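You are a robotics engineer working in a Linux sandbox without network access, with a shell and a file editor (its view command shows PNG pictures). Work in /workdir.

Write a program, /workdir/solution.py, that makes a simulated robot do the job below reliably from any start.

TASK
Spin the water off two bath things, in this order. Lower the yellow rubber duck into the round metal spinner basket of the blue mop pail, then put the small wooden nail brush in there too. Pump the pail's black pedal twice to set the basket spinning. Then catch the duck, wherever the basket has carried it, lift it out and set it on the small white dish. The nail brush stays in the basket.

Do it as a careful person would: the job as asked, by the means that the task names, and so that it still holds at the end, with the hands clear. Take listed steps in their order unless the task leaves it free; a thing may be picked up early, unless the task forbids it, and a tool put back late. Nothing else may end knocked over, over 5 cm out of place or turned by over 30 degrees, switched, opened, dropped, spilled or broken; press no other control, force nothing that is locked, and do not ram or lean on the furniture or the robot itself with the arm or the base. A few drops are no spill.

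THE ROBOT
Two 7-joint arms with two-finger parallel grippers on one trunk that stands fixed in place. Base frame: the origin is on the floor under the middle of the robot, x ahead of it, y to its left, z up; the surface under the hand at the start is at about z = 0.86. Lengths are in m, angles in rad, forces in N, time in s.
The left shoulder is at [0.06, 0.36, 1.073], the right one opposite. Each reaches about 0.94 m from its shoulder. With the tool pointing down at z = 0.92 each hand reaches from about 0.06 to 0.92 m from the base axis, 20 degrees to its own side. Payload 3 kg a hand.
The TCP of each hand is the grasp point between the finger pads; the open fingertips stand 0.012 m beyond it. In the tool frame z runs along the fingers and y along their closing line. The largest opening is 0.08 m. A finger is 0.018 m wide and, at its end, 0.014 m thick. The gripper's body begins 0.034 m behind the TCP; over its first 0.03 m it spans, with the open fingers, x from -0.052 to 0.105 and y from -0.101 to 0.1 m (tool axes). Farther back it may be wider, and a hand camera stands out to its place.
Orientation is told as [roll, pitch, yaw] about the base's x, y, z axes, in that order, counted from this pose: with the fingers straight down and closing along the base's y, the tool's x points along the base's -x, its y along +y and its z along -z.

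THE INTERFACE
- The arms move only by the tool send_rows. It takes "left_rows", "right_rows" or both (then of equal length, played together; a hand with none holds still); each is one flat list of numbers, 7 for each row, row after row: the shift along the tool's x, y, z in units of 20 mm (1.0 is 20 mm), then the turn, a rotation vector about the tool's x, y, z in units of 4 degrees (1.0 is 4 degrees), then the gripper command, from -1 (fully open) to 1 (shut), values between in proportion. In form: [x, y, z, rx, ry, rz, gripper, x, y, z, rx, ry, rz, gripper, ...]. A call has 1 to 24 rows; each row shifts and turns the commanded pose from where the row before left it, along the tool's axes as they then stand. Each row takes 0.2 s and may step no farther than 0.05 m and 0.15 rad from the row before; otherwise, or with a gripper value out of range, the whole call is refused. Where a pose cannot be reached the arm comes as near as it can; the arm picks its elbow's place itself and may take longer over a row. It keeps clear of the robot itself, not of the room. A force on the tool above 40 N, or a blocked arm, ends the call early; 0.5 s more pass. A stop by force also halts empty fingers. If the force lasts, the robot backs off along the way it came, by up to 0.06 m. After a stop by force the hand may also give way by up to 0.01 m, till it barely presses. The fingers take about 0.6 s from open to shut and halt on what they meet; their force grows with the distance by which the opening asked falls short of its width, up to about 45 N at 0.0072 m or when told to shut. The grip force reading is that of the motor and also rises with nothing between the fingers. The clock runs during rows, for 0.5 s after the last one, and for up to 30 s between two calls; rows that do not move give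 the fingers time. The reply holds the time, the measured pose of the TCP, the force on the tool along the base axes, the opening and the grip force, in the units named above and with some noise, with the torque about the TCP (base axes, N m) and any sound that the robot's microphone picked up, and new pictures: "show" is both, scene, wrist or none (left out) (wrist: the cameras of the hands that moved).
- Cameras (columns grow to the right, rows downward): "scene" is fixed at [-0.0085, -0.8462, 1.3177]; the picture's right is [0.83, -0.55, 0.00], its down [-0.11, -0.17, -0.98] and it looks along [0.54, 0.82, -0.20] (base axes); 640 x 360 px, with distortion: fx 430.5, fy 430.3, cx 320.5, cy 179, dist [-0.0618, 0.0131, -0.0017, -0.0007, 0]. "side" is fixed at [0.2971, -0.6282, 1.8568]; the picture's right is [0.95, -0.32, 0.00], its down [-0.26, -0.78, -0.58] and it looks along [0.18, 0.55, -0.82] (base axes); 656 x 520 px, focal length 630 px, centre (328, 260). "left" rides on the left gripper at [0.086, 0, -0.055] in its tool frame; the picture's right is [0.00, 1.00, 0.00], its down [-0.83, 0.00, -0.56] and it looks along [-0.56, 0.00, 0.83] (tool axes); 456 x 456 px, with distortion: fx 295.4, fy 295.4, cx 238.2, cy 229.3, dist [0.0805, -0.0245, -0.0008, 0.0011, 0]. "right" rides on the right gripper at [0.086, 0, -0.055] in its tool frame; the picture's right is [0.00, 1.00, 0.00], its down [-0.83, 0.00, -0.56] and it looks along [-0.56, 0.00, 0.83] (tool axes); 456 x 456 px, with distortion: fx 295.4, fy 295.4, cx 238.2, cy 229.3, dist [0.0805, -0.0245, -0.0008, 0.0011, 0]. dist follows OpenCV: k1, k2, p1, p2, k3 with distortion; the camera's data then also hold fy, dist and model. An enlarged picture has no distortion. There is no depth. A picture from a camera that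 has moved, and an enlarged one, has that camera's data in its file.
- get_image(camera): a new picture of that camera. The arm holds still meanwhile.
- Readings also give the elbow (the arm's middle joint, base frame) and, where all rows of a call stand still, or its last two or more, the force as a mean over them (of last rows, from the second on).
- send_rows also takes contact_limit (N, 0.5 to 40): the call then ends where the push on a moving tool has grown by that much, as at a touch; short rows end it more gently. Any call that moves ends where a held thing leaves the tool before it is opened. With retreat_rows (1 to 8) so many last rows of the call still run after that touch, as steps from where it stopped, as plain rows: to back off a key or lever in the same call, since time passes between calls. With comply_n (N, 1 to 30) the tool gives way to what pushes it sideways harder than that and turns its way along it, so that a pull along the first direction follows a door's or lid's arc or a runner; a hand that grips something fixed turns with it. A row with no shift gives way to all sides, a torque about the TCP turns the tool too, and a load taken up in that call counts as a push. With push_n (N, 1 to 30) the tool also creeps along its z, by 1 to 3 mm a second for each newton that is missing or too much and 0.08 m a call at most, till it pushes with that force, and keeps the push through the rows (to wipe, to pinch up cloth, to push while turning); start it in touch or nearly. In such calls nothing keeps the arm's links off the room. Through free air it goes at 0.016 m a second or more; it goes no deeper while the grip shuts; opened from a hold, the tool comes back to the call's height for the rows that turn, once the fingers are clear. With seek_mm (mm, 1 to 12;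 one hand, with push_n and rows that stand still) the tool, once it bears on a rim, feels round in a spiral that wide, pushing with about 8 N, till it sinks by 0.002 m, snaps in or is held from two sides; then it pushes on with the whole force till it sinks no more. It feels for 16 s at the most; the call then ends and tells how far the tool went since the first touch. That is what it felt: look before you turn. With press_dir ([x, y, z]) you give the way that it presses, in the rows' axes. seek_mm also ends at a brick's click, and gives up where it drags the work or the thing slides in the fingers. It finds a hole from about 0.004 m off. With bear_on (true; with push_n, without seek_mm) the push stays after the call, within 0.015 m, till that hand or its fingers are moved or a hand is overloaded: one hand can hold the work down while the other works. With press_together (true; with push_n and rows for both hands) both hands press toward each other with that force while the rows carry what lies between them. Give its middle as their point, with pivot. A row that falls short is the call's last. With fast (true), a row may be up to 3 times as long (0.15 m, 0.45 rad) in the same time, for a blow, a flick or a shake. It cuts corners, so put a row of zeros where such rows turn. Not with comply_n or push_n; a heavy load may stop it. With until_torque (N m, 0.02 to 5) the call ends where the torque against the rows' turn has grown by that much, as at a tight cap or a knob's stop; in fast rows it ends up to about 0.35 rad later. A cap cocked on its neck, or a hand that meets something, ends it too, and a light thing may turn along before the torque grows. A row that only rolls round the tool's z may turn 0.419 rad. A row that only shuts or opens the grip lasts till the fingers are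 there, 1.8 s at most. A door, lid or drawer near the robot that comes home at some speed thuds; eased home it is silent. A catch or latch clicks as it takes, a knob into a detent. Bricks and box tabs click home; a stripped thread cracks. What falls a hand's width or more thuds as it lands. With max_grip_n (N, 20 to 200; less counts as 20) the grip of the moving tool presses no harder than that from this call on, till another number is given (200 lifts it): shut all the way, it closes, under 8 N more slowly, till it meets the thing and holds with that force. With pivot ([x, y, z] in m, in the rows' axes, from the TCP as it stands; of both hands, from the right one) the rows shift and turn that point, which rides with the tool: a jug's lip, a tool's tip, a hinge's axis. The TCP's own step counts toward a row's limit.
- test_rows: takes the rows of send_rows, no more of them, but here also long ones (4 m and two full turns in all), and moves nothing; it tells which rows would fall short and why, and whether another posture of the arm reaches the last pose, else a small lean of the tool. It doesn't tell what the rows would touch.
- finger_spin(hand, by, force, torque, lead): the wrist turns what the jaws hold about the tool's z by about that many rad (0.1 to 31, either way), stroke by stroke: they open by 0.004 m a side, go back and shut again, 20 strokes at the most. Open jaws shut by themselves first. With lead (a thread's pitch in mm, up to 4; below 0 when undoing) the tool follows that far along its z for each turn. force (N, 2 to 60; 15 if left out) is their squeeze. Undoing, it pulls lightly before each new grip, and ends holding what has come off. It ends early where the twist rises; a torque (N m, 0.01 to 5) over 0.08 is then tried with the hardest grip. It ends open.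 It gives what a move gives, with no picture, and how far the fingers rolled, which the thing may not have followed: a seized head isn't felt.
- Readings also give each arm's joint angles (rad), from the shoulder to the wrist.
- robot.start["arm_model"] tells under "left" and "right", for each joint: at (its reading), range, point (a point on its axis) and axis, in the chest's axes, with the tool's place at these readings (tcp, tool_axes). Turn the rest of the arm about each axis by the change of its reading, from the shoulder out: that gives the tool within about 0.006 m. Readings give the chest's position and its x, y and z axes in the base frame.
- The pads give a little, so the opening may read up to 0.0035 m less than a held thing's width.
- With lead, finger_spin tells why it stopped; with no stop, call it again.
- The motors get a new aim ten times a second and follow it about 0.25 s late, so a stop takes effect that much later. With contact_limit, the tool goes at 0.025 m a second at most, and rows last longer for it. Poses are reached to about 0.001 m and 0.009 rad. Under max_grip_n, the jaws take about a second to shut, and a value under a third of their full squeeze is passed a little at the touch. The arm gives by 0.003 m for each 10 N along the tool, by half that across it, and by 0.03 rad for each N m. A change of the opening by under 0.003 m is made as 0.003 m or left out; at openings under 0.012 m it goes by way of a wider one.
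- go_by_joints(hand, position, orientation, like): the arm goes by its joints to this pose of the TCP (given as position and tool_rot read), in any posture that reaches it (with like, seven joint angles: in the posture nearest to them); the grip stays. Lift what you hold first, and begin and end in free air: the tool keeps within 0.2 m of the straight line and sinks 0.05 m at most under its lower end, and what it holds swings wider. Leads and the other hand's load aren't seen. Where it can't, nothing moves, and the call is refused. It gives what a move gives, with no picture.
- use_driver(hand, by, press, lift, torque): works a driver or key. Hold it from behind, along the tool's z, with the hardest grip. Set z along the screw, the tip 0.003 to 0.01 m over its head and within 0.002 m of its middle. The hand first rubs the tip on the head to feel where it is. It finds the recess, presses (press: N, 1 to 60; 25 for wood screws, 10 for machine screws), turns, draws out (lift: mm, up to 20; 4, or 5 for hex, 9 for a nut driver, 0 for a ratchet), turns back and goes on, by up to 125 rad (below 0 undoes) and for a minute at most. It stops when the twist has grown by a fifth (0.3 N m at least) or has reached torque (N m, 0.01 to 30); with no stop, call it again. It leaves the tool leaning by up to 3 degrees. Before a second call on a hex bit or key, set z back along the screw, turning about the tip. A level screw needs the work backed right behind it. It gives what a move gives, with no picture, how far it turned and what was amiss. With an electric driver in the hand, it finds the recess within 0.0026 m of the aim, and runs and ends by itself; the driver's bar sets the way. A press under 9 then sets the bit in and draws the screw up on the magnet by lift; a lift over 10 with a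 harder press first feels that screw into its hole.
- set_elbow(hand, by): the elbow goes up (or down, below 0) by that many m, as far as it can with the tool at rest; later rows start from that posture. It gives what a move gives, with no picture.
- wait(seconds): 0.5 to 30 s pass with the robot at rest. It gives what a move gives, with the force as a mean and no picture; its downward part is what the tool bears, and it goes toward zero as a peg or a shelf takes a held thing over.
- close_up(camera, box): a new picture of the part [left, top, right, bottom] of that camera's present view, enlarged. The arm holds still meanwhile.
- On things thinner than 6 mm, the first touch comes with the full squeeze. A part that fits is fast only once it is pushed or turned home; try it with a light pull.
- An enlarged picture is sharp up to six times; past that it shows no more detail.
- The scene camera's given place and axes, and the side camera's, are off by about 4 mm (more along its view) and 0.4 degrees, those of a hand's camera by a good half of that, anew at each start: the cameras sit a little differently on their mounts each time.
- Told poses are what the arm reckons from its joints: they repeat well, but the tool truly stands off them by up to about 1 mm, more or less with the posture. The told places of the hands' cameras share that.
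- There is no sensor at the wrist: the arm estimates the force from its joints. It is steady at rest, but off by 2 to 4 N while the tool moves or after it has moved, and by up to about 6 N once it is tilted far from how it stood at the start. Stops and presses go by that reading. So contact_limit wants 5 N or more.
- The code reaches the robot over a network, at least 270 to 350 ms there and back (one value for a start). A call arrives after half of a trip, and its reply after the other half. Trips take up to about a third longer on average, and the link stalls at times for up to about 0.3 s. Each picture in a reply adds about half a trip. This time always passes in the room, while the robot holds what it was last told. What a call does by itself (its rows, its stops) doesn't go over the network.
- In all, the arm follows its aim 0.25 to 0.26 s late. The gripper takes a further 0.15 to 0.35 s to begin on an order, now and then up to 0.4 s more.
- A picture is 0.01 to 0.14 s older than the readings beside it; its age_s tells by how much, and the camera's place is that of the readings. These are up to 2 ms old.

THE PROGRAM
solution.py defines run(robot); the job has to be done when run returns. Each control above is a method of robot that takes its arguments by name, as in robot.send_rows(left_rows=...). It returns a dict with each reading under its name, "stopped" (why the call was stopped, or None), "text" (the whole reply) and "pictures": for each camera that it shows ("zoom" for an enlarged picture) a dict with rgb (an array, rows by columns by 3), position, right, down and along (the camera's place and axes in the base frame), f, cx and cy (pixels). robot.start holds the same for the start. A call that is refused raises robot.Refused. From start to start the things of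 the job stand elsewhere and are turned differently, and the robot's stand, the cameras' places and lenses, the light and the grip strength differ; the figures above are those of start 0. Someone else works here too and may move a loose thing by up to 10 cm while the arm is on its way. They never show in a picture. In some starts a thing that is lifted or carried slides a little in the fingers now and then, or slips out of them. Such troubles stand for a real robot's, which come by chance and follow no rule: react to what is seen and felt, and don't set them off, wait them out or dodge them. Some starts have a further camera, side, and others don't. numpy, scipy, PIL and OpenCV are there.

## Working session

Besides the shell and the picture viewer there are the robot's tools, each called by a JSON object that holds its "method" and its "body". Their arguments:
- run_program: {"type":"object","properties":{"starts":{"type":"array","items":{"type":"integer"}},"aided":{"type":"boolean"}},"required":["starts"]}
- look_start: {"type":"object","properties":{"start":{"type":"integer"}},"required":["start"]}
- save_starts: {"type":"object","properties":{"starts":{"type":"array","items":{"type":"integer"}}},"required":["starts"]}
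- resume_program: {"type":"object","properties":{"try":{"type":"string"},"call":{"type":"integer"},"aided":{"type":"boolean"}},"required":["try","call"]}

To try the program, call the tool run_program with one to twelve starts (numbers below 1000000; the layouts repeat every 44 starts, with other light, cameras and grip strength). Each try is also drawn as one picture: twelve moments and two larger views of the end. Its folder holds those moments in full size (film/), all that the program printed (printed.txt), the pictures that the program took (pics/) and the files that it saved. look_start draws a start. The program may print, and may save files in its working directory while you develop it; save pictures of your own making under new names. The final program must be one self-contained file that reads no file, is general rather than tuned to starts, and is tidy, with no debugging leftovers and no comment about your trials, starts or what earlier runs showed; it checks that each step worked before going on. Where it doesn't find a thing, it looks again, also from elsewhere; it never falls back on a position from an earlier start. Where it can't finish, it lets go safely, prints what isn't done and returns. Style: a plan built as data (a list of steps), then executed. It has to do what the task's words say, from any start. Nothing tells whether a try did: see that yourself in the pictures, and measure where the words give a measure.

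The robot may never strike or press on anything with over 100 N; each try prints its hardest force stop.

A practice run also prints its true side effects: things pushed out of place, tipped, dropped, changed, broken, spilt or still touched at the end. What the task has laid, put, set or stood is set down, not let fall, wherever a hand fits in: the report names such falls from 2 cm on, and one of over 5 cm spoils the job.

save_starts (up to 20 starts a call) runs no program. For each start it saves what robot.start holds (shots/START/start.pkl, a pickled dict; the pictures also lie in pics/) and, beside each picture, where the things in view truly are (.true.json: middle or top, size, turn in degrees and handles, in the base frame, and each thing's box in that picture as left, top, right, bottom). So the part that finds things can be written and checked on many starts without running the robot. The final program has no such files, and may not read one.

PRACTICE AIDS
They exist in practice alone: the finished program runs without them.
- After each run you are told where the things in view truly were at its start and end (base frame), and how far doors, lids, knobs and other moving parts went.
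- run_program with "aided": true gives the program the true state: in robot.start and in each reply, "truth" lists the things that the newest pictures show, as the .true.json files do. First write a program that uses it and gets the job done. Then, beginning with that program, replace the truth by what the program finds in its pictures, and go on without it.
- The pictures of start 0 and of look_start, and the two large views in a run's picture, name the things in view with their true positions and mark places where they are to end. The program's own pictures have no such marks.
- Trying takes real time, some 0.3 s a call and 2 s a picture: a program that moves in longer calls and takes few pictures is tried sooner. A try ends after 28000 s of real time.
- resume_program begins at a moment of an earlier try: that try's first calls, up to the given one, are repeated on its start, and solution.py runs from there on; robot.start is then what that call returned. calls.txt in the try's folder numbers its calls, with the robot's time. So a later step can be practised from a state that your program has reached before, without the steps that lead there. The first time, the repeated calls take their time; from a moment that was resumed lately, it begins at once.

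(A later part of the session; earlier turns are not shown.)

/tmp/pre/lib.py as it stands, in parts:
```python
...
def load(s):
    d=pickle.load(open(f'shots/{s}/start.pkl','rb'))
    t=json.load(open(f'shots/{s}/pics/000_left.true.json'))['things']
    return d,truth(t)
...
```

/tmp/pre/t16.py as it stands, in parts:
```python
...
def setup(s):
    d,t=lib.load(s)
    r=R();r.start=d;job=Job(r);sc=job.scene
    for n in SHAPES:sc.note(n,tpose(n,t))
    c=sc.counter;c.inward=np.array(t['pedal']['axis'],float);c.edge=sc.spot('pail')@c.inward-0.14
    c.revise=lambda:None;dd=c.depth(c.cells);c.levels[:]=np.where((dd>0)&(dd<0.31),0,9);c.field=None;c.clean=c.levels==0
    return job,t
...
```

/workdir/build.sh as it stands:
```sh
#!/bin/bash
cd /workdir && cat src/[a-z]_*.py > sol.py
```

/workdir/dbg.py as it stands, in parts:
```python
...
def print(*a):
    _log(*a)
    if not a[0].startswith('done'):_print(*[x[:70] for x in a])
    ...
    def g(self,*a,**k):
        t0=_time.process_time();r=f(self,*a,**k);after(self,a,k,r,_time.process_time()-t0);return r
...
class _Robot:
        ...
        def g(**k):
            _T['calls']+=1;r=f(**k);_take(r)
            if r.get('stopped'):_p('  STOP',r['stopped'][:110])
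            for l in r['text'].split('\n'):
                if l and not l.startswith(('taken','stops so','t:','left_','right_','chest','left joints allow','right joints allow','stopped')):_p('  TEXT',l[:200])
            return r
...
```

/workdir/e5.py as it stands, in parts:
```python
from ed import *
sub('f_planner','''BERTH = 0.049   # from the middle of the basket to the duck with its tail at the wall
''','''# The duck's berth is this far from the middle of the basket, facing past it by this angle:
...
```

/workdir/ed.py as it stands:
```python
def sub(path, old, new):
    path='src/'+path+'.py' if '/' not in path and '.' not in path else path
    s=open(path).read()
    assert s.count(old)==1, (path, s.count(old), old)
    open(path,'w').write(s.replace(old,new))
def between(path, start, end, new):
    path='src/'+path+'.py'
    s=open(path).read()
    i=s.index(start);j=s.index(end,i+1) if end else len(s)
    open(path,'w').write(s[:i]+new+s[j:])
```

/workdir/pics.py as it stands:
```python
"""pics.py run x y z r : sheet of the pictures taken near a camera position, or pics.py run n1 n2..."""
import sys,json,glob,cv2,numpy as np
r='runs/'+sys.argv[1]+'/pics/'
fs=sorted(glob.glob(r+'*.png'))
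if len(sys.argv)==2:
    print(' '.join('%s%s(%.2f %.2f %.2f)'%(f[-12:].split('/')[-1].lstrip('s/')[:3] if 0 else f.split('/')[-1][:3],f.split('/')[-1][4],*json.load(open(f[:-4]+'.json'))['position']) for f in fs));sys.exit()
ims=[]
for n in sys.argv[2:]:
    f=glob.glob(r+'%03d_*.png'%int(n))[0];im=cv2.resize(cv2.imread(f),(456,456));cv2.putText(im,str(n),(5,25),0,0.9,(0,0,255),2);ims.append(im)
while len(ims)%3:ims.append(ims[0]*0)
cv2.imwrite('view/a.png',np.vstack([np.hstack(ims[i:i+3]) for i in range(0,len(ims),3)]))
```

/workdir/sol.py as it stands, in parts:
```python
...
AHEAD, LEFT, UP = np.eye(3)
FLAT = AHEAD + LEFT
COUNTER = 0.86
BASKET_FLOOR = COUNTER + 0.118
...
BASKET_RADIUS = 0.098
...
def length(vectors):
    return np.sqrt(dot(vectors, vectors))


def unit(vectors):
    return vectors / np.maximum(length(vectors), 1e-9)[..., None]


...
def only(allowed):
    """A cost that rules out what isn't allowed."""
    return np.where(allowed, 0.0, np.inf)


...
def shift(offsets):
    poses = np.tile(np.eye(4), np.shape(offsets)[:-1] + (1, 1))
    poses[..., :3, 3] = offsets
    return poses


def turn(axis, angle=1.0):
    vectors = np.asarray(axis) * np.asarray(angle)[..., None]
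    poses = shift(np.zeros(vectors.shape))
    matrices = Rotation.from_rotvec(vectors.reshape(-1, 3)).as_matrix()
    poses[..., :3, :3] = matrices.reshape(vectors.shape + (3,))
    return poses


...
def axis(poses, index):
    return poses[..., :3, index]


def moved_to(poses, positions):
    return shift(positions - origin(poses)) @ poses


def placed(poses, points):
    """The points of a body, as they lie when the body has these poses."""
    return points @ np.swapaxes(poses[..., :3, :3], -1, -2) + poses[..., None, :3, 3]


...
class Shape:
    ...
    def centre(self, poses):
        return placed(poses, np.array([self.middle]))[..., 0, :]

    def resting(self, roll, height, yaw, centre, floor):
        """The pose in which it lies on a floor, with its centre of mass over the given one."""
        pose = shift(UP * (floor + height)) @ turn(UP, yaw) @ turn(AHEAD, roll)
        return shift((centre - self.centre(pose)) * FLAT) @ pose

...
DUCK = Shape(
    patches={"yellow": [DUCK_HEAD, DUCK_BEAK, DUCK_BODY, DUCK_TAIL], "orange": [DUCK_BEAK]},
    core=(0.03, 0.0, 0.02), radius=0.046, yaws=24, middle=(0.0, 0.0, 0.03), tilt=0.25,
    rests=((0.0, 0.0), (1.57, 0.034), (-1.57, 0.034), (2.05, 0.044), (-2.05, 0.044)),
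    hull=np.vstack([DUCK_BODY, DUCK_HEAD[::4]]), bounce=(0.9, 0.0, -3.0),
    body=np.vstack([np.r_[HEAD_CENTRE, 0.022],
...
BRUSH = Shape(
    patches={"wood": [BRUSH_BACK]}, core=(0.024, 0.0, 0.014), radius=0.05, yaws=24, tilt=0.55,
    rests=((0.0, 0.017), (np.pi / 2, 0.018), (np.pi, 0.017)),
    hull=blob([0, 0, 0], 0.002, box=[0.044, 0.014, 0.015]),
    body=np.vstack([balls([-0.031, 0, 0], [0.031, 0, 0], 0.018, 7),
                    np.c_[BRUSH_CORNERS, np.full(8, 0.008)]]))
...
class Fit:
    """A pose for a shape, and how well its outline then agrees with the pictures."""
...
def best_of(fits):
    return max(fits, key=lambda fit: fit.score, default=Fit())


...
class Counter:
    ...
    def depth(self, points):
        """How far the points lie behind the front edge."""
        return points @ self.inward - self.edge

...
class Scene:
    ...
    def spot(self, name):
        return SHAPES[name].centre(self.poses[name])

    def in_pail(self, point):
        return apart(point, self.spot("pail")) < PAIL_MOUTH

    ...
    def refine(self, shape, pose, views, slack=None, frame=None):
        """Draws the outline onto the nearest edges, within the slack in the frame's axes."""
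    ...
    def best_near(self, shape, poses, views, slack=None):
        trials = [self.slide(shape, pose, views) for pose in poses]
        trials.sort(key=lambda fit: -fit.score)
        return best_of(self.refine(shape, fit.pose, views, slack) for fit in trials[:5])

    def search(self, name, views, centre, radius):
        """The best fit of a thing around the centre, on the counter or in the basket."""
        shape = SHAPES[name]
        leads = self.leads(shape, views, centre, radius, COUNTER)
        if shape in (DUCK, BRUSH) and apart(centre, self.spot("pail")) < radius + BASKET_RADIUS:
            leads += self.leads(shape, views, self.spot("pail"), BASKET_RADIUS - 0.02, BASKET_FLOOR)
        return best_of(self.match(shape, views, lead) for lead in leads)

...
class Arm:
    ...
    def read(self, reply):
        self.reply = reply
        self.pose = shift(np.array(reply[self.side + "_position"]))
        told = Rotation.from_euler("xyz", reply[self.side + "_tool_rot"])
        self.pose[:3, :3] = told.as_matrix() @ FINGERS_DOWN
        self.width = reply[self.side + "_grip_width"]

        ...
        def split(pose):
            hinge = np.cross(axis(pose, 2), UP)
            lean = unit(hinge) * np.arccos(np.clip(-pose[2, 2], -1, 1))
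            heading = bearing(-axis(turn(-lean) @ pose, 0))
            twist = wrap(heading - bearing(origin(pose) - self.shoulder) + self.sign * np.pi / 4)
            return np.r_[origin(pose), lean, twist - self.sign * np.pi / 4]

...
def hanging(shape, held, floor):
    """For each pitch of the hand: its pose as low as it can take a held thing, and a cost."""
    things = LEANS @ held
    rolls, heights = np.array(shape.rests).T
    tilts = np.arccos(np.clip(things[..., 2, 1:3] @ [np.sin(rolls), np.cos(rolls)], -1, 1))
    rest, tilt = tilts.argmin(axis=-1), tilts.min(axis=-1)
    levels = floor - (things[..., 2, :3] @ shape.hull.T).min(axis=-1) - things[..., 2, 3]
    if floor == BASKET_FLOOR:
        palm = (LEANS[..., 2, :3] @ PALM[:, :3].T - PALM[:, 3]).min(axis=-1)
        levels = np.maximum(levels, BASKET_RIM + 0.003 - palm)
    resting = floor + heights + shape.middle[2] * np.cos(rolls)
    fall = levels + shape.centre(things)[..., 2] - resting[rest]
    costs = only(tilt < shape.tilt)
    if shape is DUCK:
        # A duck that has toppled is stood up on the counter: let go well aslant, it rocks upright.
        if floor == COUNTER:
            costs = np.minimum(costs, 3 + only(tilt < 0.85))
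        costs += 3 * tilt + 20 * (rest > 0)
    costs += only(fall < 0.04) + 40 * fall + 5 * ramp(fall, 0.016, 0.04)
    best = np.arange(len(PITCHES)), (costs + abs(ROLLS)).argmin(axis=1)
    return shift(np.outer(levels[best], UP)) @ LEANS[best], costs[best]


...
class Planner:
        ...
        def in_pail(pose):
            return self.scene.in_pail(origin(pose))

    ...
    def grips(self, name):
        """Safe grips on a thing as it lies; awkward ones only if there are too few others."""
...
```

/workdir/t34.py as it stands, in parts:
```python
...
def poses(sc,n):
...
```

```bash
cd /workdir && grep -n "transfer" runs/044_start114/log.txt | sed -n 3,12p | cut -c1-220; echo; sed -n '/575.0 #138 MOVE/,/609.2 #146/p' runs/044_start119/log.txt | cut -c1-200 | head -20; grep "575.0 #138.*transfer" runs/044_start119/log.txt | cut -c1-220; echo; sed -n '/done: pump/,$p' runs/044_start121/log.txt | grep -v "search\|mount\| look \|transfer\|NOTE pail\|fingers\|haul\|^set the" | cut -c1-170 | head -70
```

```text
65: 163.4 #33   transfer ('duck', 'pail') [] 0.8 left c0.1 (0.694 0.306 0.917) head -133 lean 0.00 span 0.55 tw -1.5 op 0.071 > left c0.8 (0.647 -0.059 1.035) head -165 lean 0.00 span 0.65 tw -1.5 op 0.054
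109: 258.5 #54   transfer ('duck', 'pail') [] 24.2 left c2.1 (0.784 0.314 0.915) head -13 lean 0.30 span 0.58 tw 0.5 op 0.071 > left c22.1 (0.722 -0.092 1.039) head -45 lean 0.30 span 0.67 tw 0.6 op 0.054
110: 258.5 #54   transfer ('duck', 'pail') ['right'] 21.7 None > None
111: 258.5 #54   transfer ('duck', 'pail') ['left'] 21.7 None > None
143: 339.2 #74   transfer ('brush', 'pail') [] 2.0 left c0.4 (0.578 0.184 0.893) head -58 lean 0.30 span 0.42 tw -0.4 op 0.058 > left c1.6 (0.660 -0.044 1.034) head -165 lean 0.00 span 0.66 tw -1.5 op 0.054
216: 475.2 #111   transfer ('duck', 'dish') [] inf None > None
217: 475.2 #111   transfer ('duck', 'dish') ['left'] inf None > None
218: 475.2 #111   transfer ('duck', 'dish') ['right'] inf None > None
227: 492.2 #113   transfer ('duck', 'dish') [] inf None > None
228: 492.2 #113   transfer ('duck', 'dish') ['left'] inf None > None

 575.0 #138 MOVE ('brush', 'pail') left c0.6 (0.720 0.235 0.893) head 2 lean 0.15 span 0.55 tw 1.0 op 0.064 aside None held [-0.022 -0.003  0.02 ] 1.5s
 586.5 #141   TEXT left hand out of reach, approached as far as the arm can: row 1
 596.8 #142  lower to 0.070 left 0.0002
 596.8 #142  track 0.65 brush (0.743 0.229 0.877) yaw -14 up 1.00
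 600.9 #143  lower to 0.000 left -0.0004
 600.9 #143  track 0.55 brush (0.743 0.230 0.877) yaw -13 up 1.00
 604.6 #144  fingers (0.0,) 0.0353 23.0
 606.9 #145  in hand 0.52 brush (0.745 0.237 0.903) yaw 2 up 1.00 held [-0.0234  0.0001  0.019 ]
 606.9 #145  setting left c0.3 (0.715 0.237 0.893) head -15 lean 0.15 span 0.55 tw 0.7 op 0.051 aside left thing [0.01  0.331 0.018]
 606.9 #145  haul 4:d0.12,r0.34,z0.94 0.0s
 609.2 #146  in hand 0.55 brush (0.741 0.233 0.923) yaw -14 up 1.00 held [-0.0235  0.0003  0.0191]
 575.0 #138   transfer ('brush', 'pail') [] 7.1 left c0.6 (0.720 0.235 0.893) head 2 lean 0.15 span 0.55 tw 1.0 op 0.064 > left c6.5 (0.757 -0.098 1.039) head 135 lean 0.30 span 0.70 tw -2.6 op 0.054

done: pump the pedal twice and let the basket spin
 460.6 #92 NOTE duck (0.437 -0.196 0.978) yaw 171 up 1.00 score 0.51 edge 0 0.140
 460.6 #92 MOVE ('duck', 'dish') left c4.5 (0.424 -0.188 1.037) head -144 lean 0.30 span 0.60 tw -1.0 op 0.063 aside None held [0.023 0.014 0.055] 7.8s
 490.6 #96   TEXT left hand out of reach, approached as far as the arm can: row 1
 495.0 #97  lower to 0.070 left 0.0004
 495.0 #97  track 0.30 duck (0.434 -0.200 0.978) yaw 167 up 1.00
 499.1 #98  lower to 0.000 left 0.0023
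 504.6 #100   off left [-1.3 -0.7 -3.4] 0.006 span 0.603 tw -0.96 [0.48, 0.394, 0.497, 1.639, 0.131, 1.159, -1.623] [0.8, 0.8, -5.5]
 504.6 #100  in hand 0.13 duck (0.436 -0.194 1.000) yaw 171 up 1.00 held [0.0214 0.0127 0.055 ]
 504.6 #100  setting left c0.9 (0.529 0.277 0.923) head -120 lean 0.15 span 0.41 tw -1.3 op 0.058 aside None thing [0.002 0.004 0.006]
 506.9 #101   STOP stopped in row 4 (left hand): the held thing left the tool; the commanded pose is now the measured one
 506.9 #101   off left [ -71.6 -338.2  201.7] 2.267 span 0.385 tw 0.98 [0.464, 0.365, 0.51, 1.393, 0.129, 1.431, -1.597] [-1.0, -0.9, -0.7]
 518.0 #105 NOTE duck (0.416 -0.175 0.978) yaw 158 up 1.00 score 0.34 edge 0 0.140
 518.0 #105 MOVE ('duck', 'dish') right c20.0 (0.409 -0.167 1.039) head 8 lean 0.45 span 0.45 tw -1.0 op 0.059 aside None held [-0.032 -0.009  0.052] 5.2s
 535.7 #107   off left [-1.8 -0.  -2.5] 0.006 span 0.471 tw 0.79 [-0.648, -0.618, -0.099, 2.201, -0.054, 1.557, 0.059] [-1.1, -1.4, 0.0]
 540.4 #109   TEXT right hand out of reach, approached as far as the arm can: row 1
 544.7 #110  lower to 0.070 left 0.0002
 544.7 #110  track 0.25 duck (0.418 -0.171 0.978) yaw 156 up 1.00
 547.6 #111   STOP stopped in row 2 (right hand): the force on the tool changed by as much as was asked; the commanded pose now l
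 547.6 #111   off right [ 5.3  0.6 37.9] 0.005 span 0.446 tw -1.04 [0.171, -0.176, 0.251, 2.204, 0.157, 1.539, 0.229] [2.2, -2.7, -0.7]
 557.9 #114 NOTE duck (0.418 -0.172 0.978) yaw 157 up 1.00 score 0.43 edge 0 0.140
 557.9 #114 MOVE ('duck', 'dish') left c16.7 (0.409 -0.164 1.037) head -173 lean 0.30 span 0.60 tw -1.4 op 0.059 aside None held [0.025 0.009 0.054] 6.0s
 582.6 #118   TEXT left hand out of reach, approached as far as the arm can: row 1
 586.9 #119  lower to 0.070 left 0.0002
 586.9 #119  track 0.20 duck (0.412 -0.176 0.978) yaw 167 up 1.00
 590.2 #120   STOP stopped in row 3 (left hand): the force on the tool changed by as much as was asked; the commanded pose now li
 590.2 #120   off left [ 4.5  1.5 25.2] 0.004 span 0.599 tw -1.41 [0.585, 0.377, 0.375, 1.599, 0.129, 1.339, -2.103] [0.1, 0.4, -0.8]
 600.2 #123 NOTE duck (0.416 -0.173 0.978) yaw 168 up 1.00 score 0.33 edge 0 0.140
 600.2 #123 MOVE ('duck', 'dish') left c22.9 (0.407 -0.167 1.039) head -162 lean 0.45 span 0.60 tw -1.3 op 0.059 aside None held [0.032 0.009 0.052] 4.9s
 611.8 #125   TEXT left hand out of reach, approached as far as the arm can: row 1
 616.2 #126  lower to 0.070 left -0.0006
 616.2 #126  track 0.17 duck (0.411 -0.175 0.978) yaw 171 up 1.00
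 619.2 #127   STOP stopped in row 2 (left hand): the force on the tool changed by as much as was asked; the commanded pose now li
 619.2 #127   off left [ 5.2  0.5 37.1] 0.004 span 0.600 tw -1.32 [0.555, 0.386, 0.365, 1.569, 0.29, 1.384, -2.007] [1.0, -0.2, 0.7]
 634.7 #131 NOTE duck (0.415 -0.169 0.978) yaw 161 up 1.00 score 0.47 edge 0 0.139
 634.7 #131 MOVE ('duck', 'dish') left c19.5 (0.406 -0.162 1.037) head 11 lean 0.30 span 0.59 tw 1.8 op 0.059 aside None held [-0.025 -0.009  0.054] 5.6s
 646.1 #133   TEXT left hand out of reach, approached as far as the arm can: row 1
 650.5 #134  lower to 0.070 left -0.0001
 650.5 #134  track 0.24 duck (0.416 -0.169 0.978) yaw 159 up 1.00
 653.9 #135   STOP stopped in row 2 (left hand): the force on the tool changed by as much as was asked; the commanded pose now li
 653.9 #135   off left [ 4.4  0.8 25.3] 0.006 span 0.592 tw 1.78 [0.834, 0.337, 0.079, 1.627, 0.244, 1.33, 1.021] [0.0, -0.5, -1.9]
 663.4 #138 NOTE duck (0.417 -0.176 0.978) yaw 170 up 1.00 score 0.35 edge 0 0.140
 663.4 #138 MOVE ('duck', 'dish') right c25.5 (0.408 -0.170 1.039) head 20 lean 0.45 span 0.45 tw -0.9 op 0.059 aside None held [-0.032 -0.009  0.052] 4.9s
 684.9 #142   TEXT right hand out of reach, approached as far as the arm can: row 1
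 689.3 #143  lower to 0.070 left 0.0003
 689.3 #143  track 0.22 duck (0.417 -0.174 0.978) yaw 168 up 1.00
 692.1 #144   STOP stopped in row 2 (right hand): the force on the tool changed by as much as was asked; the commanded pose now l
 692.1 #144   off right [ 4.7  2.  37.5] 0.007 span 0.449 tw -0.90 [0.166, -0.164, 0.288, 2.19, 0.093, 1.562, 0.07] [-0.9, -0.6, -1.1]
 702.2 #147 NOTE duck (0.418 -0.172 0.978) yaw 157 up 1.00 score 0.44 edge 0 0.140
 702.2 #147 MOVE ('duck', 'dish') left c22.4 (0.409 -0.164 1.037) head -173 lean 0.30 span 0.60 tw -1.4 op 0.059 aside None held [0.025 0.009 0.054] 6.2s
 726.3 #151   TEXT left hand out of reach, approached as far as the arm can: row 1
 730.7 #152  lower to 0.070 left -0.0001
 730.7 #152  track 0.18 duck (0.411 -0.176 0.978) yaw 167 up 1.00
 734.2 #153   STOP stopped in row 2 (left hand): the force on the tool changed by as much as was asked; the commanded pose now li
 734.2 #153   off left [ 4.   1.1 21.6] 0.011 span 0.599 tw -1.41 [0.707, 0.354, 0.229, 1.62, 0.19, 1.318, -2.143] [0.2, 0.3, -0.8]
 744.3 #156 NOTE duck (0.414 -0.170 0.978) yaw 164 up 1.00 score 0.33 edge 0 0.139
 744.3 #156 MOVE ('duck', 'dish') left c28.5 (0.406 -0.163 1.039) head -166 lean 0.45 span 0.60 tw -1.4 op 0.059 aside None held [0.032 0.009 0.052] 5.4s
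 756.3 #158   TEXT left hand out of reach, approached as far as the arm can: row 1
 760.7 #159  lower to 0.070 left 0.0001
 760.7 #159  track 0.19 duck (0.410 -0.171 0.978) yaw 169 up 1.00
 763.6 #160   STOP stopped in row 2 (left hand): the force on the tool changed by as much as was asked; the commanded pose now li
 763.6 #160   off left [ 5.1  1.3 37.1] 0.003 span 0.603 tw -1.37 [0.691, 0.375, 0.199, 1.557, 0.337, 1.429, -2.101] [1.6, -1.3, 1.5]
 779.1 #164 NOTE duck (0.415 -0.166 0.978) yaw 156 up 1.00 score 0.46 edge 0 0.139
 779.1 #164 MOVE ('duck', 'dish') left c22.2 (0.409 -0.158 1.039) head 6 lean 0.30 span 0.60 tw 1.7 op 0.059 aside None held [-0.022 -0.009  0.057] 5.6s
 790.2 #166   TEXT left hand out of reach, approached as far as the arm can: row 1
 794.6 #167  lower to 0.070 left 0.0000
 794.6 #167  track 0.27 duck (0.414 -0.167 0.978) yaw 159 up 1.00
 798.6 #168  lower to 0.000 left 0.0003
 804.1 #170  in hand 0.22 duck (0.445 -0.162 0.999) yaw 153 up 0.91 held [-0.0484 -0.0092  0.0511]
 804.1 #170  setting left c1.4 (0.546 0.266 0.935) head 150 lean 0.60 span 0.40 tw 1.9 op 0.058 aside None thing [-0.004  0.002  0.006]
```

```bash
cd /workdir && python3 - <<'E'
import json
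for x in json.load(open('shots/0/pics/000_left.true.json'))['things']+json.load(open('shots/0/pics/000_side.true.json'))['things']:
    if any(k in x['name'] for k in('mop','duck')):print({k:v for k,v in x.items() if k!='box'})
E
python3 pics.py 044_start121 | tr ' ' '\n' | grep -A0 "^\(09\|1[0-2]\)" | tr '\n' ' '; python3 pics.py 044_start121 92 105 110 114 123 167
```

```text
{'name': 'rubber duck', 'centre': [0.445, 0.009, 0.898], 'size': [0.086, 0.068, 0.075], 'yaw': 42.0, 'tilt': 0, 'foot_top_z': [0.86, 0.935]}
{'name': 'mop spinner basket', 'top': [0.53, -0.2, 0.978], 'size': [0.18, 0.18], 'yaw': 1.0}
{'name': 'mop pail pedal', 'centre': [0.53, -0.417, 0.956], 'handles': [[0.53, -0.445, 0.969]], 'moves': 'turns', 'axis': [1.0, 0.0, 0.0], 'pivot': [0.53, -0.363, 0.945], 'now': -0.0, 'shut_open': [0.0, 42.0]}
{'name': 'mop spinner basket', 'centre': [0.53, -0.2, 1.001], 'moves': 'turns', 'axis': [0.0, 0.0, 1.0], 'pivot': [0.53, -0.2, 0.97], 'now': 1.3, 'shut_open': [0.0, 360.0]}
{'name': 'rubber duck', 'centre': [0.445, 0.009, 0.898], 'size': [0.086, 0.068, 0.075], 'yaw': 42.0, 'tilt': 0, 'foot_top_z': [0.86, 0.935]}
{'name': 'mop spinner basket', 'top': [0.53, -0.2, 0.978], 'size': [0.18, 0.18], 'yaw': 1.0}
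{'name': 'mop pail pedal', 'centre': [0.53, -0.417, 0.956], 'handles': [[0.53, -0.445, 0.969]], 'moves': 'turns', 'axis': [1.0, 0.0, 0.0], 'pivot': [0.53, -0.363, 0.945], 'now': -0.0, 'shut_open': [0.0, 42.0]}
{'name': 'mop spinner basket', 'centre': [0.53, -0.2, 1.001], 'moves': 'turns', 'axis': [0.0, 0.0, 1.0], 'pivot': [0.53, -0.2, 0.97], 'now': 1.3, 'shut_open': [0.0, 360.0]}
091r(0.54 -- 094r(0.41 -- 097r(0.42 -- 103r(0.41 -- 104r(0.50 -- 105r(0.46 -- 107r(0.40 -- 110r(0.48 -- 118r(0.55 -- 119r(0.55 -- 120r(0.55 -- 121r(0.50 -- 123r(0.41 -- 129l(0.51 Traceback (most recent call last):
  File "/workdir/pics.py", line 9, in <module>
    f=glob.glob(r+'%03d_*.png'%int(n))[0];im=cv2.resize(cv2.imread(f),(456,456));cv2.putText(im,str(n),(5,25),0,0.9,(0,0,255),2);ims.append(im)
      ~~~~~~~~~~~~~~~~~~~~~~~~~~~~~~~~^^^
IndexError: list index out of range
```

```bash
cd /workdir && python3 pics.py 044_start121 | sed 's/) /)\n/g' | sed -n 40,80p | tr '\n' ' '; echo; grep -n "^ *\(46\|51\|55\)[0-9]\.[0-9] " runs/044_start121/calls.txt | head; awk '$2>455 && $2<562' runs/044_start121/calls.txt | tr '\n' ';'
```

```text
103r(0.41 -0.17 1.25) 104r(0.50 -0.22 1.25) 105r(0.46 -0.44 1.25) 107r(0.40 -0.34 1.25) 110r(0.48 -0.51 1.06) 118r(0.55 -0.13 1.25) 119r(0.55 -0.13 1.25) 120r(0.55 -0.13 1.25) 121r(0.50 -0.22 1.25) 123r(0.41 -0.17 1.25) 129l(0.51 -0.13 1.13) 132l(0.51 -0.13 1.08) 137l(0.46 -0.08 1.25) 138l(0.55 -0.13 1.25) 144r(0.37 -0.17 1.19) 147r(0.50 -0.22 1.25) 148r(0.41 -0.17 1.25) 154l(0.52 -0.15 1.13) 157l(0.46 -0.08 1.25) 158l(0.55 -0.13 1.25) 162l(0.51 -0.13 1.12) 165l(0.52 -0.21 1.25) 167l(0.41 -0.17 1.25) 171l(0.35 -0.17 1.18) 174l(0.46 -0.08 1.25) 175l(0.55 -0.11 1.25) 181r(0.37 -0.18 1.20) 184r(0.50 -0.22 1.25) 185r(0.41 -0.17 1.25) 191l(0.52 -0.15 1.13) 194l(0.46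 -0.08 1.25) 195l(0.55 -0.13 1.25) 198l(0.51 -0.14 1.12) 202l(0.52 -0.22 1.25) 204l(0.40 -0.17 1.25) 207l(0.35 -0.16 1.19) 211l(0.35 -0.16 1.14) 215l(0.58 0.25 1.07) 218l(0.54 0.13 1.05) 223l(0.59 0.12 1.25) 224l(0.56 0.26 1.25) 
91 456.2 s send_rows;92 460.6 s send_rows;93 480.6 s send_rows;94 486.3 s send_rows;95 489.5 s send_rows;96 490.6 s set_elbow;97 495.0 s send_rows;98 499.1 s send_rows;99 502.5 s send_rows;100 504.6 s send_rows;101 506.9 s send_rows;102 509.1 s send_rows;103 510.2 s send_rows;104 513.7 s send_rows;105 518.0 s send_rows;106 531.9 s send_rows;107 535.7 s send_rows;108 539.3 s send_rows;109 540.4 s set_elbow;110 544.7 s send_rows;111 547.6 s send_rows;112 549.3 s send_rows;113 553.5 s send_rows;114 557.9 s send_rows;
```

```bash
cd /workdir && python3 pics.py 044_start121 121 137 138 147 148 211
```

```text
(no output)
```

View /workdir/view/a.png

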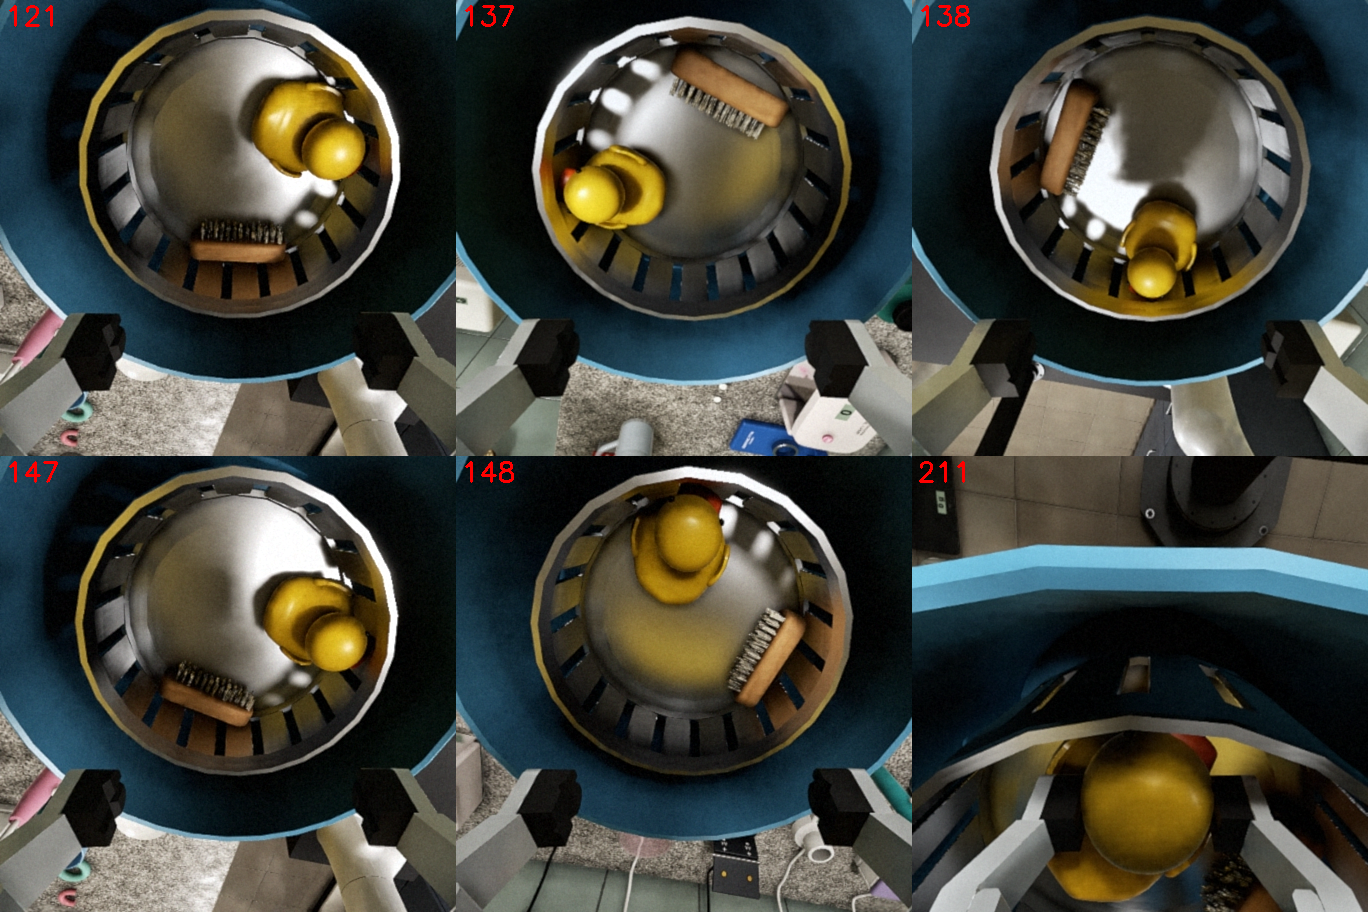

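```bash
cd /workdir && cat > solution.py <<'E'
def run(robot):
    r=robot.get_image(camera='left')
    tr=r['truth'];tr=tr['things'] if isinstance(tr,dict) else tr
    for x in tr:
        if x['name'] in('rubber duck','nail brush','mop spinner basket'):print({k:v for k,v in x.items() if k in('name','centre','top','yaw','tilt','foot_top_z','size')})
E
```

```text
(no output)
```

{"method": "resume_program", "body": {"try": "044_start121", "call": 105, "aided": true}}

```text
start 121: the program ran to its end; ended at 519 s after 1 calls; force stops 0; side effects: rubber duck was let fall 5 cm into its place; picture: runs/045_start121/film.png
truly, at the start (base frame, m): rubber duck middle [0.578, 0.117, 0.898], turned -180.0 degrees; mop spinner basket top [0.48, -0.15, 0.978], turned 1.0 degrees; nail brush middle [0.412, 0.092, 0.877], turned 100.0 degrees; mop pail pedal middle [0.48, -0.367, 0.956], turned to -0.0 degrees (shut 0.0, open 42.0); tablet dish middle [0.544, 0.277, 0.867], turned 2.0 degrees; mop spinner basket middle [0.48, -0.15, 1.001], turned to 1.3 degrees (shut 0.0, open 360.0); spin mop pail middle [0.48, -0.16, 0.98], turned 0.0 degrees; gel polish middle [0.67, -0.29, 0.895], turned -90.0 degrees
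truly, at the end (base frame, m): rubber duck middle [0.421, -0.174, 1.02], turned 173.0 degrees; mop spinner basket top [0.48, -0.15, 0.978], turned 16.0 degrees; nail brush middle [0.49, -0.083, 0.996], turned -11.0 degrees; mop pail pedal middle [0.481, -0.367, 0.956], turned to -0.0 degrees (shut 0.0, open 42.0); tablet dish middle [0.544, 0.277, 0.867], turned 2.0 degrees; mop spinner basket middle [0.48, -0.15, 1.001], turned to 3975.6 degrees (shut 0.0, open 360.0); spin mop pail middle [0.48, -0.16, 0.98], turned 0.0 degrees; powder brush middle [0.65, -0.129, 0.875], turned -90.0 degrees; gel polish middle [0.67, -0.29, 0.895], turned -90.0 degrees; rechargeable battery middle [0.67, 0.005, 0.884], turned -90.0 degrees; rechargeable battery middle [0.67, 0.06, 0.884], turned -90.0 degrees; brush washer switch middle [0.782, -0.123, 0.896], slid to 0.0 (shut 0.0, open 0.014); small jug middle [0.498, -0.793, 0.908], turned -150.0 degrees; electric toothbrush middle [0.675, 0.15, 0.966], turned -90.0 degrees
truly, parts that move: mop pail pedal turns from 0 (shut) to 42 (open) degrees: -0 at the start, -0 to 42 on the way, -0 at the end; mop spinner basket turns from 0 (shut) to 360 (open) degrees: 1.3 at the start, 1.2 to 3998.8 on the way, 3975.6 at the end; brush washer switch slides from 0 (shut) to 14 (open) mm: 0 at the start, 0 to 0 on the way, 0 at the end; toothbrush button slides from 0 (shut) to 4 (open) mm: -0 at the start, -0 to -0 on the way, -0 at the end; steriliser start button slides from 0 (shut) to 4 (open) mm: -0 at the start, -0 to -0 on the way, -0 at the end; steriliser lid turns from 0 (shut) to 100 (open) degrees: -0 at the start, -0 to -0 on the way, -0 at the end; charger contact bridge turns from 0 (shut) to 115 (open) degrees: 115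 at the start, 115 to 115 on the way, 115 at the end; nail polish drawer slides from 0 (shut) to 370 (open) mm: 0 at the start, 0 to 0 on the way, 0 at the end
{'name': 'rubber duck', 'centre': [0.421, -0.174, 1.02], 'size': [0.086, 0.068, 0.075], 'yaw': 173.0, 'tilt': 14, 'foot_top_z': [0.971, 1.069]}
{'name': 'mop spinner basket', 'top': [0.48, -0.15, 0.978], 'size': [0.18, 0.18], 'yaw': 16.0}
{'name': 'nail brush', 'centre': [0.49, -0.083, 0.996], 'size': [0.095, 0.036, 0.034], 'yaw': -11.0, 'tilt': 90, 'foot_top_z': [0.978, 1.014]}
{'name': 'mop spinner basket', 'centre': [0.48, -0.15, 1.001]}
```

```bash
cd /workdir && cp sol.py solution.py; python3 - <<'E'
import glob,re
for f in sorted(glob.glob('runs/0[2-4]*/log.txt')):
    L=open(f).read().split('\n')
    for i,l in enumerate(L):
        if 'held thing left' in l and 'STOP' in l:
            mv=[x for x in L[:i] if ' MOVE ' in x]
            if not mv:continue
            name=re.search(r"\('(\w+)', '(\w+)'",mv[-1]).groups()
            prev=[x for x in L[:i] if 'fingers (0.0,)' in x][-1]
            dt=float(l.split()[0])-float(prev.split()[0])
            nxt=[x for x in L[i:] if 'NOTE '+name[0] in x]
            print(f[5:-8],*name,'dt %.0f'%dt,'thud' if 'thud' in L[i+1]+L[i+2] else '',re.sub(r'.*NOTE \w+ | ERR.*| score.*','',nxt[0]) if nxt else 'none',end=' | ')
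E
```

```text
026_start29 duck pail dt 4  (0.520 0.594 0.860) yaw 30 up 1.00 | 026_start29 duck dish dt 4  (0.664 0.402 0.978) yaw -61 up 1.00 | 026_start35 brush pail dt 7  (0.604 0.158 0.877) yaw 155 up 1.00 | 027_start0 brush pail dt 6  (0.461 0.074 0.877) yaw -81 up -1.00 | 027_start0 brush pail dt 54  (0.463 0.075 0.877) yaw -81 up -1.00 | 027_start0 brush pail dt 2  (0.454 0.075 0.877) yaw 87 up -1.00 | 027_start0 brush pail dt 4  (0.453 0.075 0.877) yaw -94 up -1.00 | 027_start0 duck dish dt 4  (0.505 -0.186 0.988) yaw 51 up 0.88 | 027_start0 duck dish dt 4  (0.486 -0.222 0.978) yaw 3 up 1.00 | 028_start23 brush pail dt 4  (0.740 0.189 0.878) yaw -13 up 0.00 | 028_start3 duck pail dt 13 thud (0.876 0.078 0.860) yaw 4 up 1.00 | 028_start3 duck pail dt 5  (0.745 0.090 0.860) yaw -5 up 1.00 | 028_start3 duck dish dt 7 thud (0.739 0.389 0.864) yaw -92 up 1.00 | 029_start48 duck dish dt 8  (0.751 0.284 0.860) yaw -68 up 1.00 | 029_start49 duck pail dt 4  (0.773 0.196 0.860) yaw 123 up 1.00 | 029_start49 duck pail dt 2  (0.761 0.224 0.860) yaw 129 up 1.00 | 029_start54 duck dish dt 8 thud none | 030_start3 duck pail dt 16 thud none | 030_start54 duck dish dt 7 thud (0.517 0.233 0.860) yaw 64 up 1.00 | 033_start76 brush pail dt 4  (0.695 0.111 0.877) yaw 99 up 1.00 | 033_start77 duck pail dt 5  (0.544 0.097 0.860) yaw 168 up 1.00 | 033_start86 duck pail dt 11  (0.787 0.190 0.894) yaw -89 up -0.00 | 034_start24 duck dish dt 22 thud none | 040_start24 duck dish dt 6  (0.474 0.324 0.860) yaw -22 up 1.00 | 040_start24 duck dish dt 7  (0.524 0.260 0.860) yaw 46 up 1.00 | 042_start29 brush pail dt 6  (0.349 0.638 0.877) yaw -73 up 1.00 | 042_start29 brush pail dt 5  (0.422 0.603 0.877) yaw -49 up -1.00 | 042_start86 brush pail dt 4  (0.674 0.195 0.878) yaw -146 up -0.00 | 044_start112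 duck pail dt 5  (0.499 0.141 0.860) yaw 88 up 1.00 | 044_start113 brush pail dt 2  (0.645 -0.300 0.877) yaw 40 up 1.00 | 044_start114 duck pail dt 2  (0.683 0.295 0.860) yaw 47 up 1.00 | 044_start114 duck pail dt 9 thud (0.767 0.299 0.904) yaw 167 up -0.46 | 044_start115 brush pail dt 5  (0.464 0.191 0.877) yaw -98 up 1.00 | 044_start115 brush pail dt 4  (0.468 0.189 0.877) yaw 49 up 1.00 | 044_start119 brush pail dt 6  (0.752 0.206 0.877) yaw -179 up 1.00 | 044_start119 brush pail dt 2  (0.741 0.210 0.877) yaw -167 up 1.00 | 044_start121 brush pail dt 4  (0.528 0.076 0.878) yaw -132 up -0.00 | 044_start121 duck dish dt 4  (0.416 -0.175 0.978) yaw 158 up 1.00 | 044_start122 brush pail dt 4  (0.709 0.137 0.877) yaw -40 up 1.00 | 044_start148 brush pail dt 5  (0.407 0.109 0.878) yaw 132 up 0.00 | 044_start148 brush pail dt 6  (0.394 0.169 0.878) yaw -53 up -0.00 | 044_start148 duck dish dt 2  (0.448 -0.163 0.978) yaw -160 up 1.00 | 
```

```bash
cd /workdir && cat > /tmp/e.py <<'E'
import sys;sys.path.insert(0,'/workdir')
from ed import *
sub('d_scene','''        return best_of(self.refine(shape, fit.pose, views, slack) for fit in trials[:5])
''','''        fit = best_of(self.refine(shape, fit.pose, views, slack) for fit in trials[:5])
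        return Fit(fit.score, self.confined(shape, fit.pose))

    def confined(self, shape, pose):
        """The pose, moved in where its mirror image has drawn a fit into the basket's wall."""
        if shape not in (DUCK, BRUSH) or not self.in_pail(shape.centre(pose)):
            return pose
        spokes = (placed(pose, shape.body[:, :3]) - self.spot("pail")) * FLAT
        excess = length(spokes) + shape.body[:, 3] - BASKET_RADIUS
        return shift(-unit(spokes[excess.argmax()]) * max(excess.max(), 0)) @ pose
''')
sub('f_planner','''        costs += 3 * tilt + 20 * (rest > 0)
''','''        costs += 3 * tilt + np.where(rest > 0, 20 + only(floor == COUNTER), 0)
''')
E
python3 /tmp/e.py; ./build.sh; cat > t68.py <<'E'
"""duck at the basket's wall: best grip costs"""
import sys,time
from t16 import *
job,t=setup(int(sys.argv[2]) if len(sys.argv)>2 else 33);sc=job.scene;pl=job.planner;c=sc.spot('pail')
del sc.poses['brush']
def atwall(rest,side,askew):
    p=DUCK.resting(*DUCK.rests[rest],side+askew,c+0.08*axis(turn(UP,side),0),BASKET_FLOOR)
    for _ in range(4):p=sc.confined(DUCK,p)
    return p
if __name__=='__main__':
  for rest in map(int,sys.argv[1]):
    for side in(0.3,2.0,3.6):
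        out=''
        for a in range(0,360,30):
            sc.poses['duck']=atwall(rest,side,np.radians(a))
            out+=' %4.1f'%min([g.cost for g in pl.grips('duck')],default=np.inf)
        print(rest,side,out,flush=True)
E
time (python3 t68.py 0 > /tmp/a.txt & python3 t68.py 13 > /tmp/b.txt; wait); cat /tmp/a.txt /tmp/b.txt
```

```text
0 0.3   3.0  3.9  4.9  3.5  2.1  0.6  0.5  0.6  2.2  3.6  5.0  3.9
0 2.0   3.2  4.1  5.1  3.7  2.3  0.6  0.4  0.6  2.2  3.7  5.0  4.1
0 3.6   3.2  4.1  5.1  3.7  2.3  0.6  0.5  0.6  2.4  3.7  5.1  4.1
1 0.3   2.1  1.9 35.9  inf  inf 16.1  4.1  3.1 29.8  6.0 29.8  inf
1 2.0   2.1  1.9 36.0  inf  inf 13.7  3.7  2.0 28.8  2.6 16.1  inf
1 3.6   2.1  1.9 35.9  inf  inf 13.6  3.7  2.0 28.9  2.7 16.2  inf
3 0.3   2.9  2.7  inf  inf  inf  inf  8.2 36.0  inf  inf  inf  inf
3 2.0   2.9  2.7  inf  inf  inf  inf  8.4 27.4  inf 19.8 21.1  inf
3 3.6   3.0  2.7  inf  inf  inf  inf  8.4 27.4  inf 19.9 21.2  inf
real	1m16.971s
user	1m50.295s
sys	0m0.399s
```

```bash
cd /workdir && cat > /tmp/e.py <<'E'
import sys;sys.path.insert(0,'/workdir')
from ed import *
between('f_planner','    by_body = lying &','    costs = only(by_head','''    by_body = lying & (abs(closing[:, 2]) > 0.87) & (aside == 0)
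    flank = unit(UP - axis(tools, 1) * tools[:, 2:3, 1]) * (0.017 + depth[:, None])
    grips = np.where(by_head[:, None, None], moved_to(tools, head) @ shift(offsets),
                     moved_to(tools, body + flank))
''')
E
python3 /tmp/e.py; sed -n 36,62p src/f_planner.py; ./build.sh; (python3 t68.py 1 > /tmp/a.txt & python3 t68.py 3 > /tmp/b.txt; wait); cat /tmp/a.txt /tmp/b.txt
```

```text
            break
        totals = costs[batch] + extra(batch, bound - costs[batch])
        if totals.min() < bound:
            best, bound = batch[totals.argmin()], totals.min()
    return best, bound


def duck_grips(pose):
    """Tool poses, openings, costs and the duck's poses once gripped: by head or, lying, body."""
    heading, pitch, roll, depth, aside, play = combinations(
        bearing(axis(pose, 0)) + HEADINGS, PITCHES, ROLLS, [0.004, 0.007, 0.01],
        [-0.007, -0.004, 0, 0.004, 0.007], [0.028, 0.014])
    tools = tool_pose(heading, pitch, roll)
    head, body = placed(pose, np.array([HEAD_CENTRE, [-0.014, 0, 0.021]]))
    closing, approach = axis(tools, 1) @ pose[:3, :3], axis(tools, 2) @ pose[:3, :3]
    beak = 0.006 * ramp(abs(closing[:, 0]), 0.4, 0.75)
    offsets = np.c_[aside, np.sign(closing[:, 0]) * beak / 2, -depth]
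    lying = pose[2, 2] < 0.3
    by_head = abs(closing[:, 2]) < 0.32 + 0.14 * closing[:, 1] ** 2
    by_head &= approach[:, 2] < (0.5 if lying else -0.8)
    by_body = lying & (abs(closing[:, 2]) > 0.87) & (aside == 0)
    flank = unit(UP - axis(tools, 1) * tools[:, 2:3, 1]) * (0.017 + depth[:, None])
    grips = np.where(by_head[:, None, None], moved_to(tools, head) @ shift(offsets),
                     moved_to(tools, body + flank))
    costs = only(by_head | by_body) + by_body + 8 * by_head * ramp(approach[:, 2], 0.05, 0.5)
    # Askew, the finger behind a lying duck's head comes down on its back.
    costs += 12 * lying * by_head * ramp(closing[:, 0] * closing[:, 2], 0.0, 0.2)
1 0.3   2.1  1.7  1.9  2.7 15.8 16.1  4.1  3.1 29.8  6.0 19.7  4.4
1 2.0   2.1  1.8  2.1  2.6  4.4 13.7  3.7  2.0 28.8  2.6 16.1  3.7
1 3.6   2.1  1.8  2.1  2.6  4.5 13.6  3.7  2.0 28.9  2.7 16.2  3.7
3 0.3   2.1  2.7  inf  inf  inf  inf  8.2 36.0 21.5  inf  8.5  3.8
3 2.0   2.3  2.7  inf  inf  inf  inf  8.4  9.3 16.5 19.8  5.6  3.9
3 3.6   2.3  2.7  inf  inf  inf  inf  8.4  9.3 16.4 19.9  5.6  3.9
```

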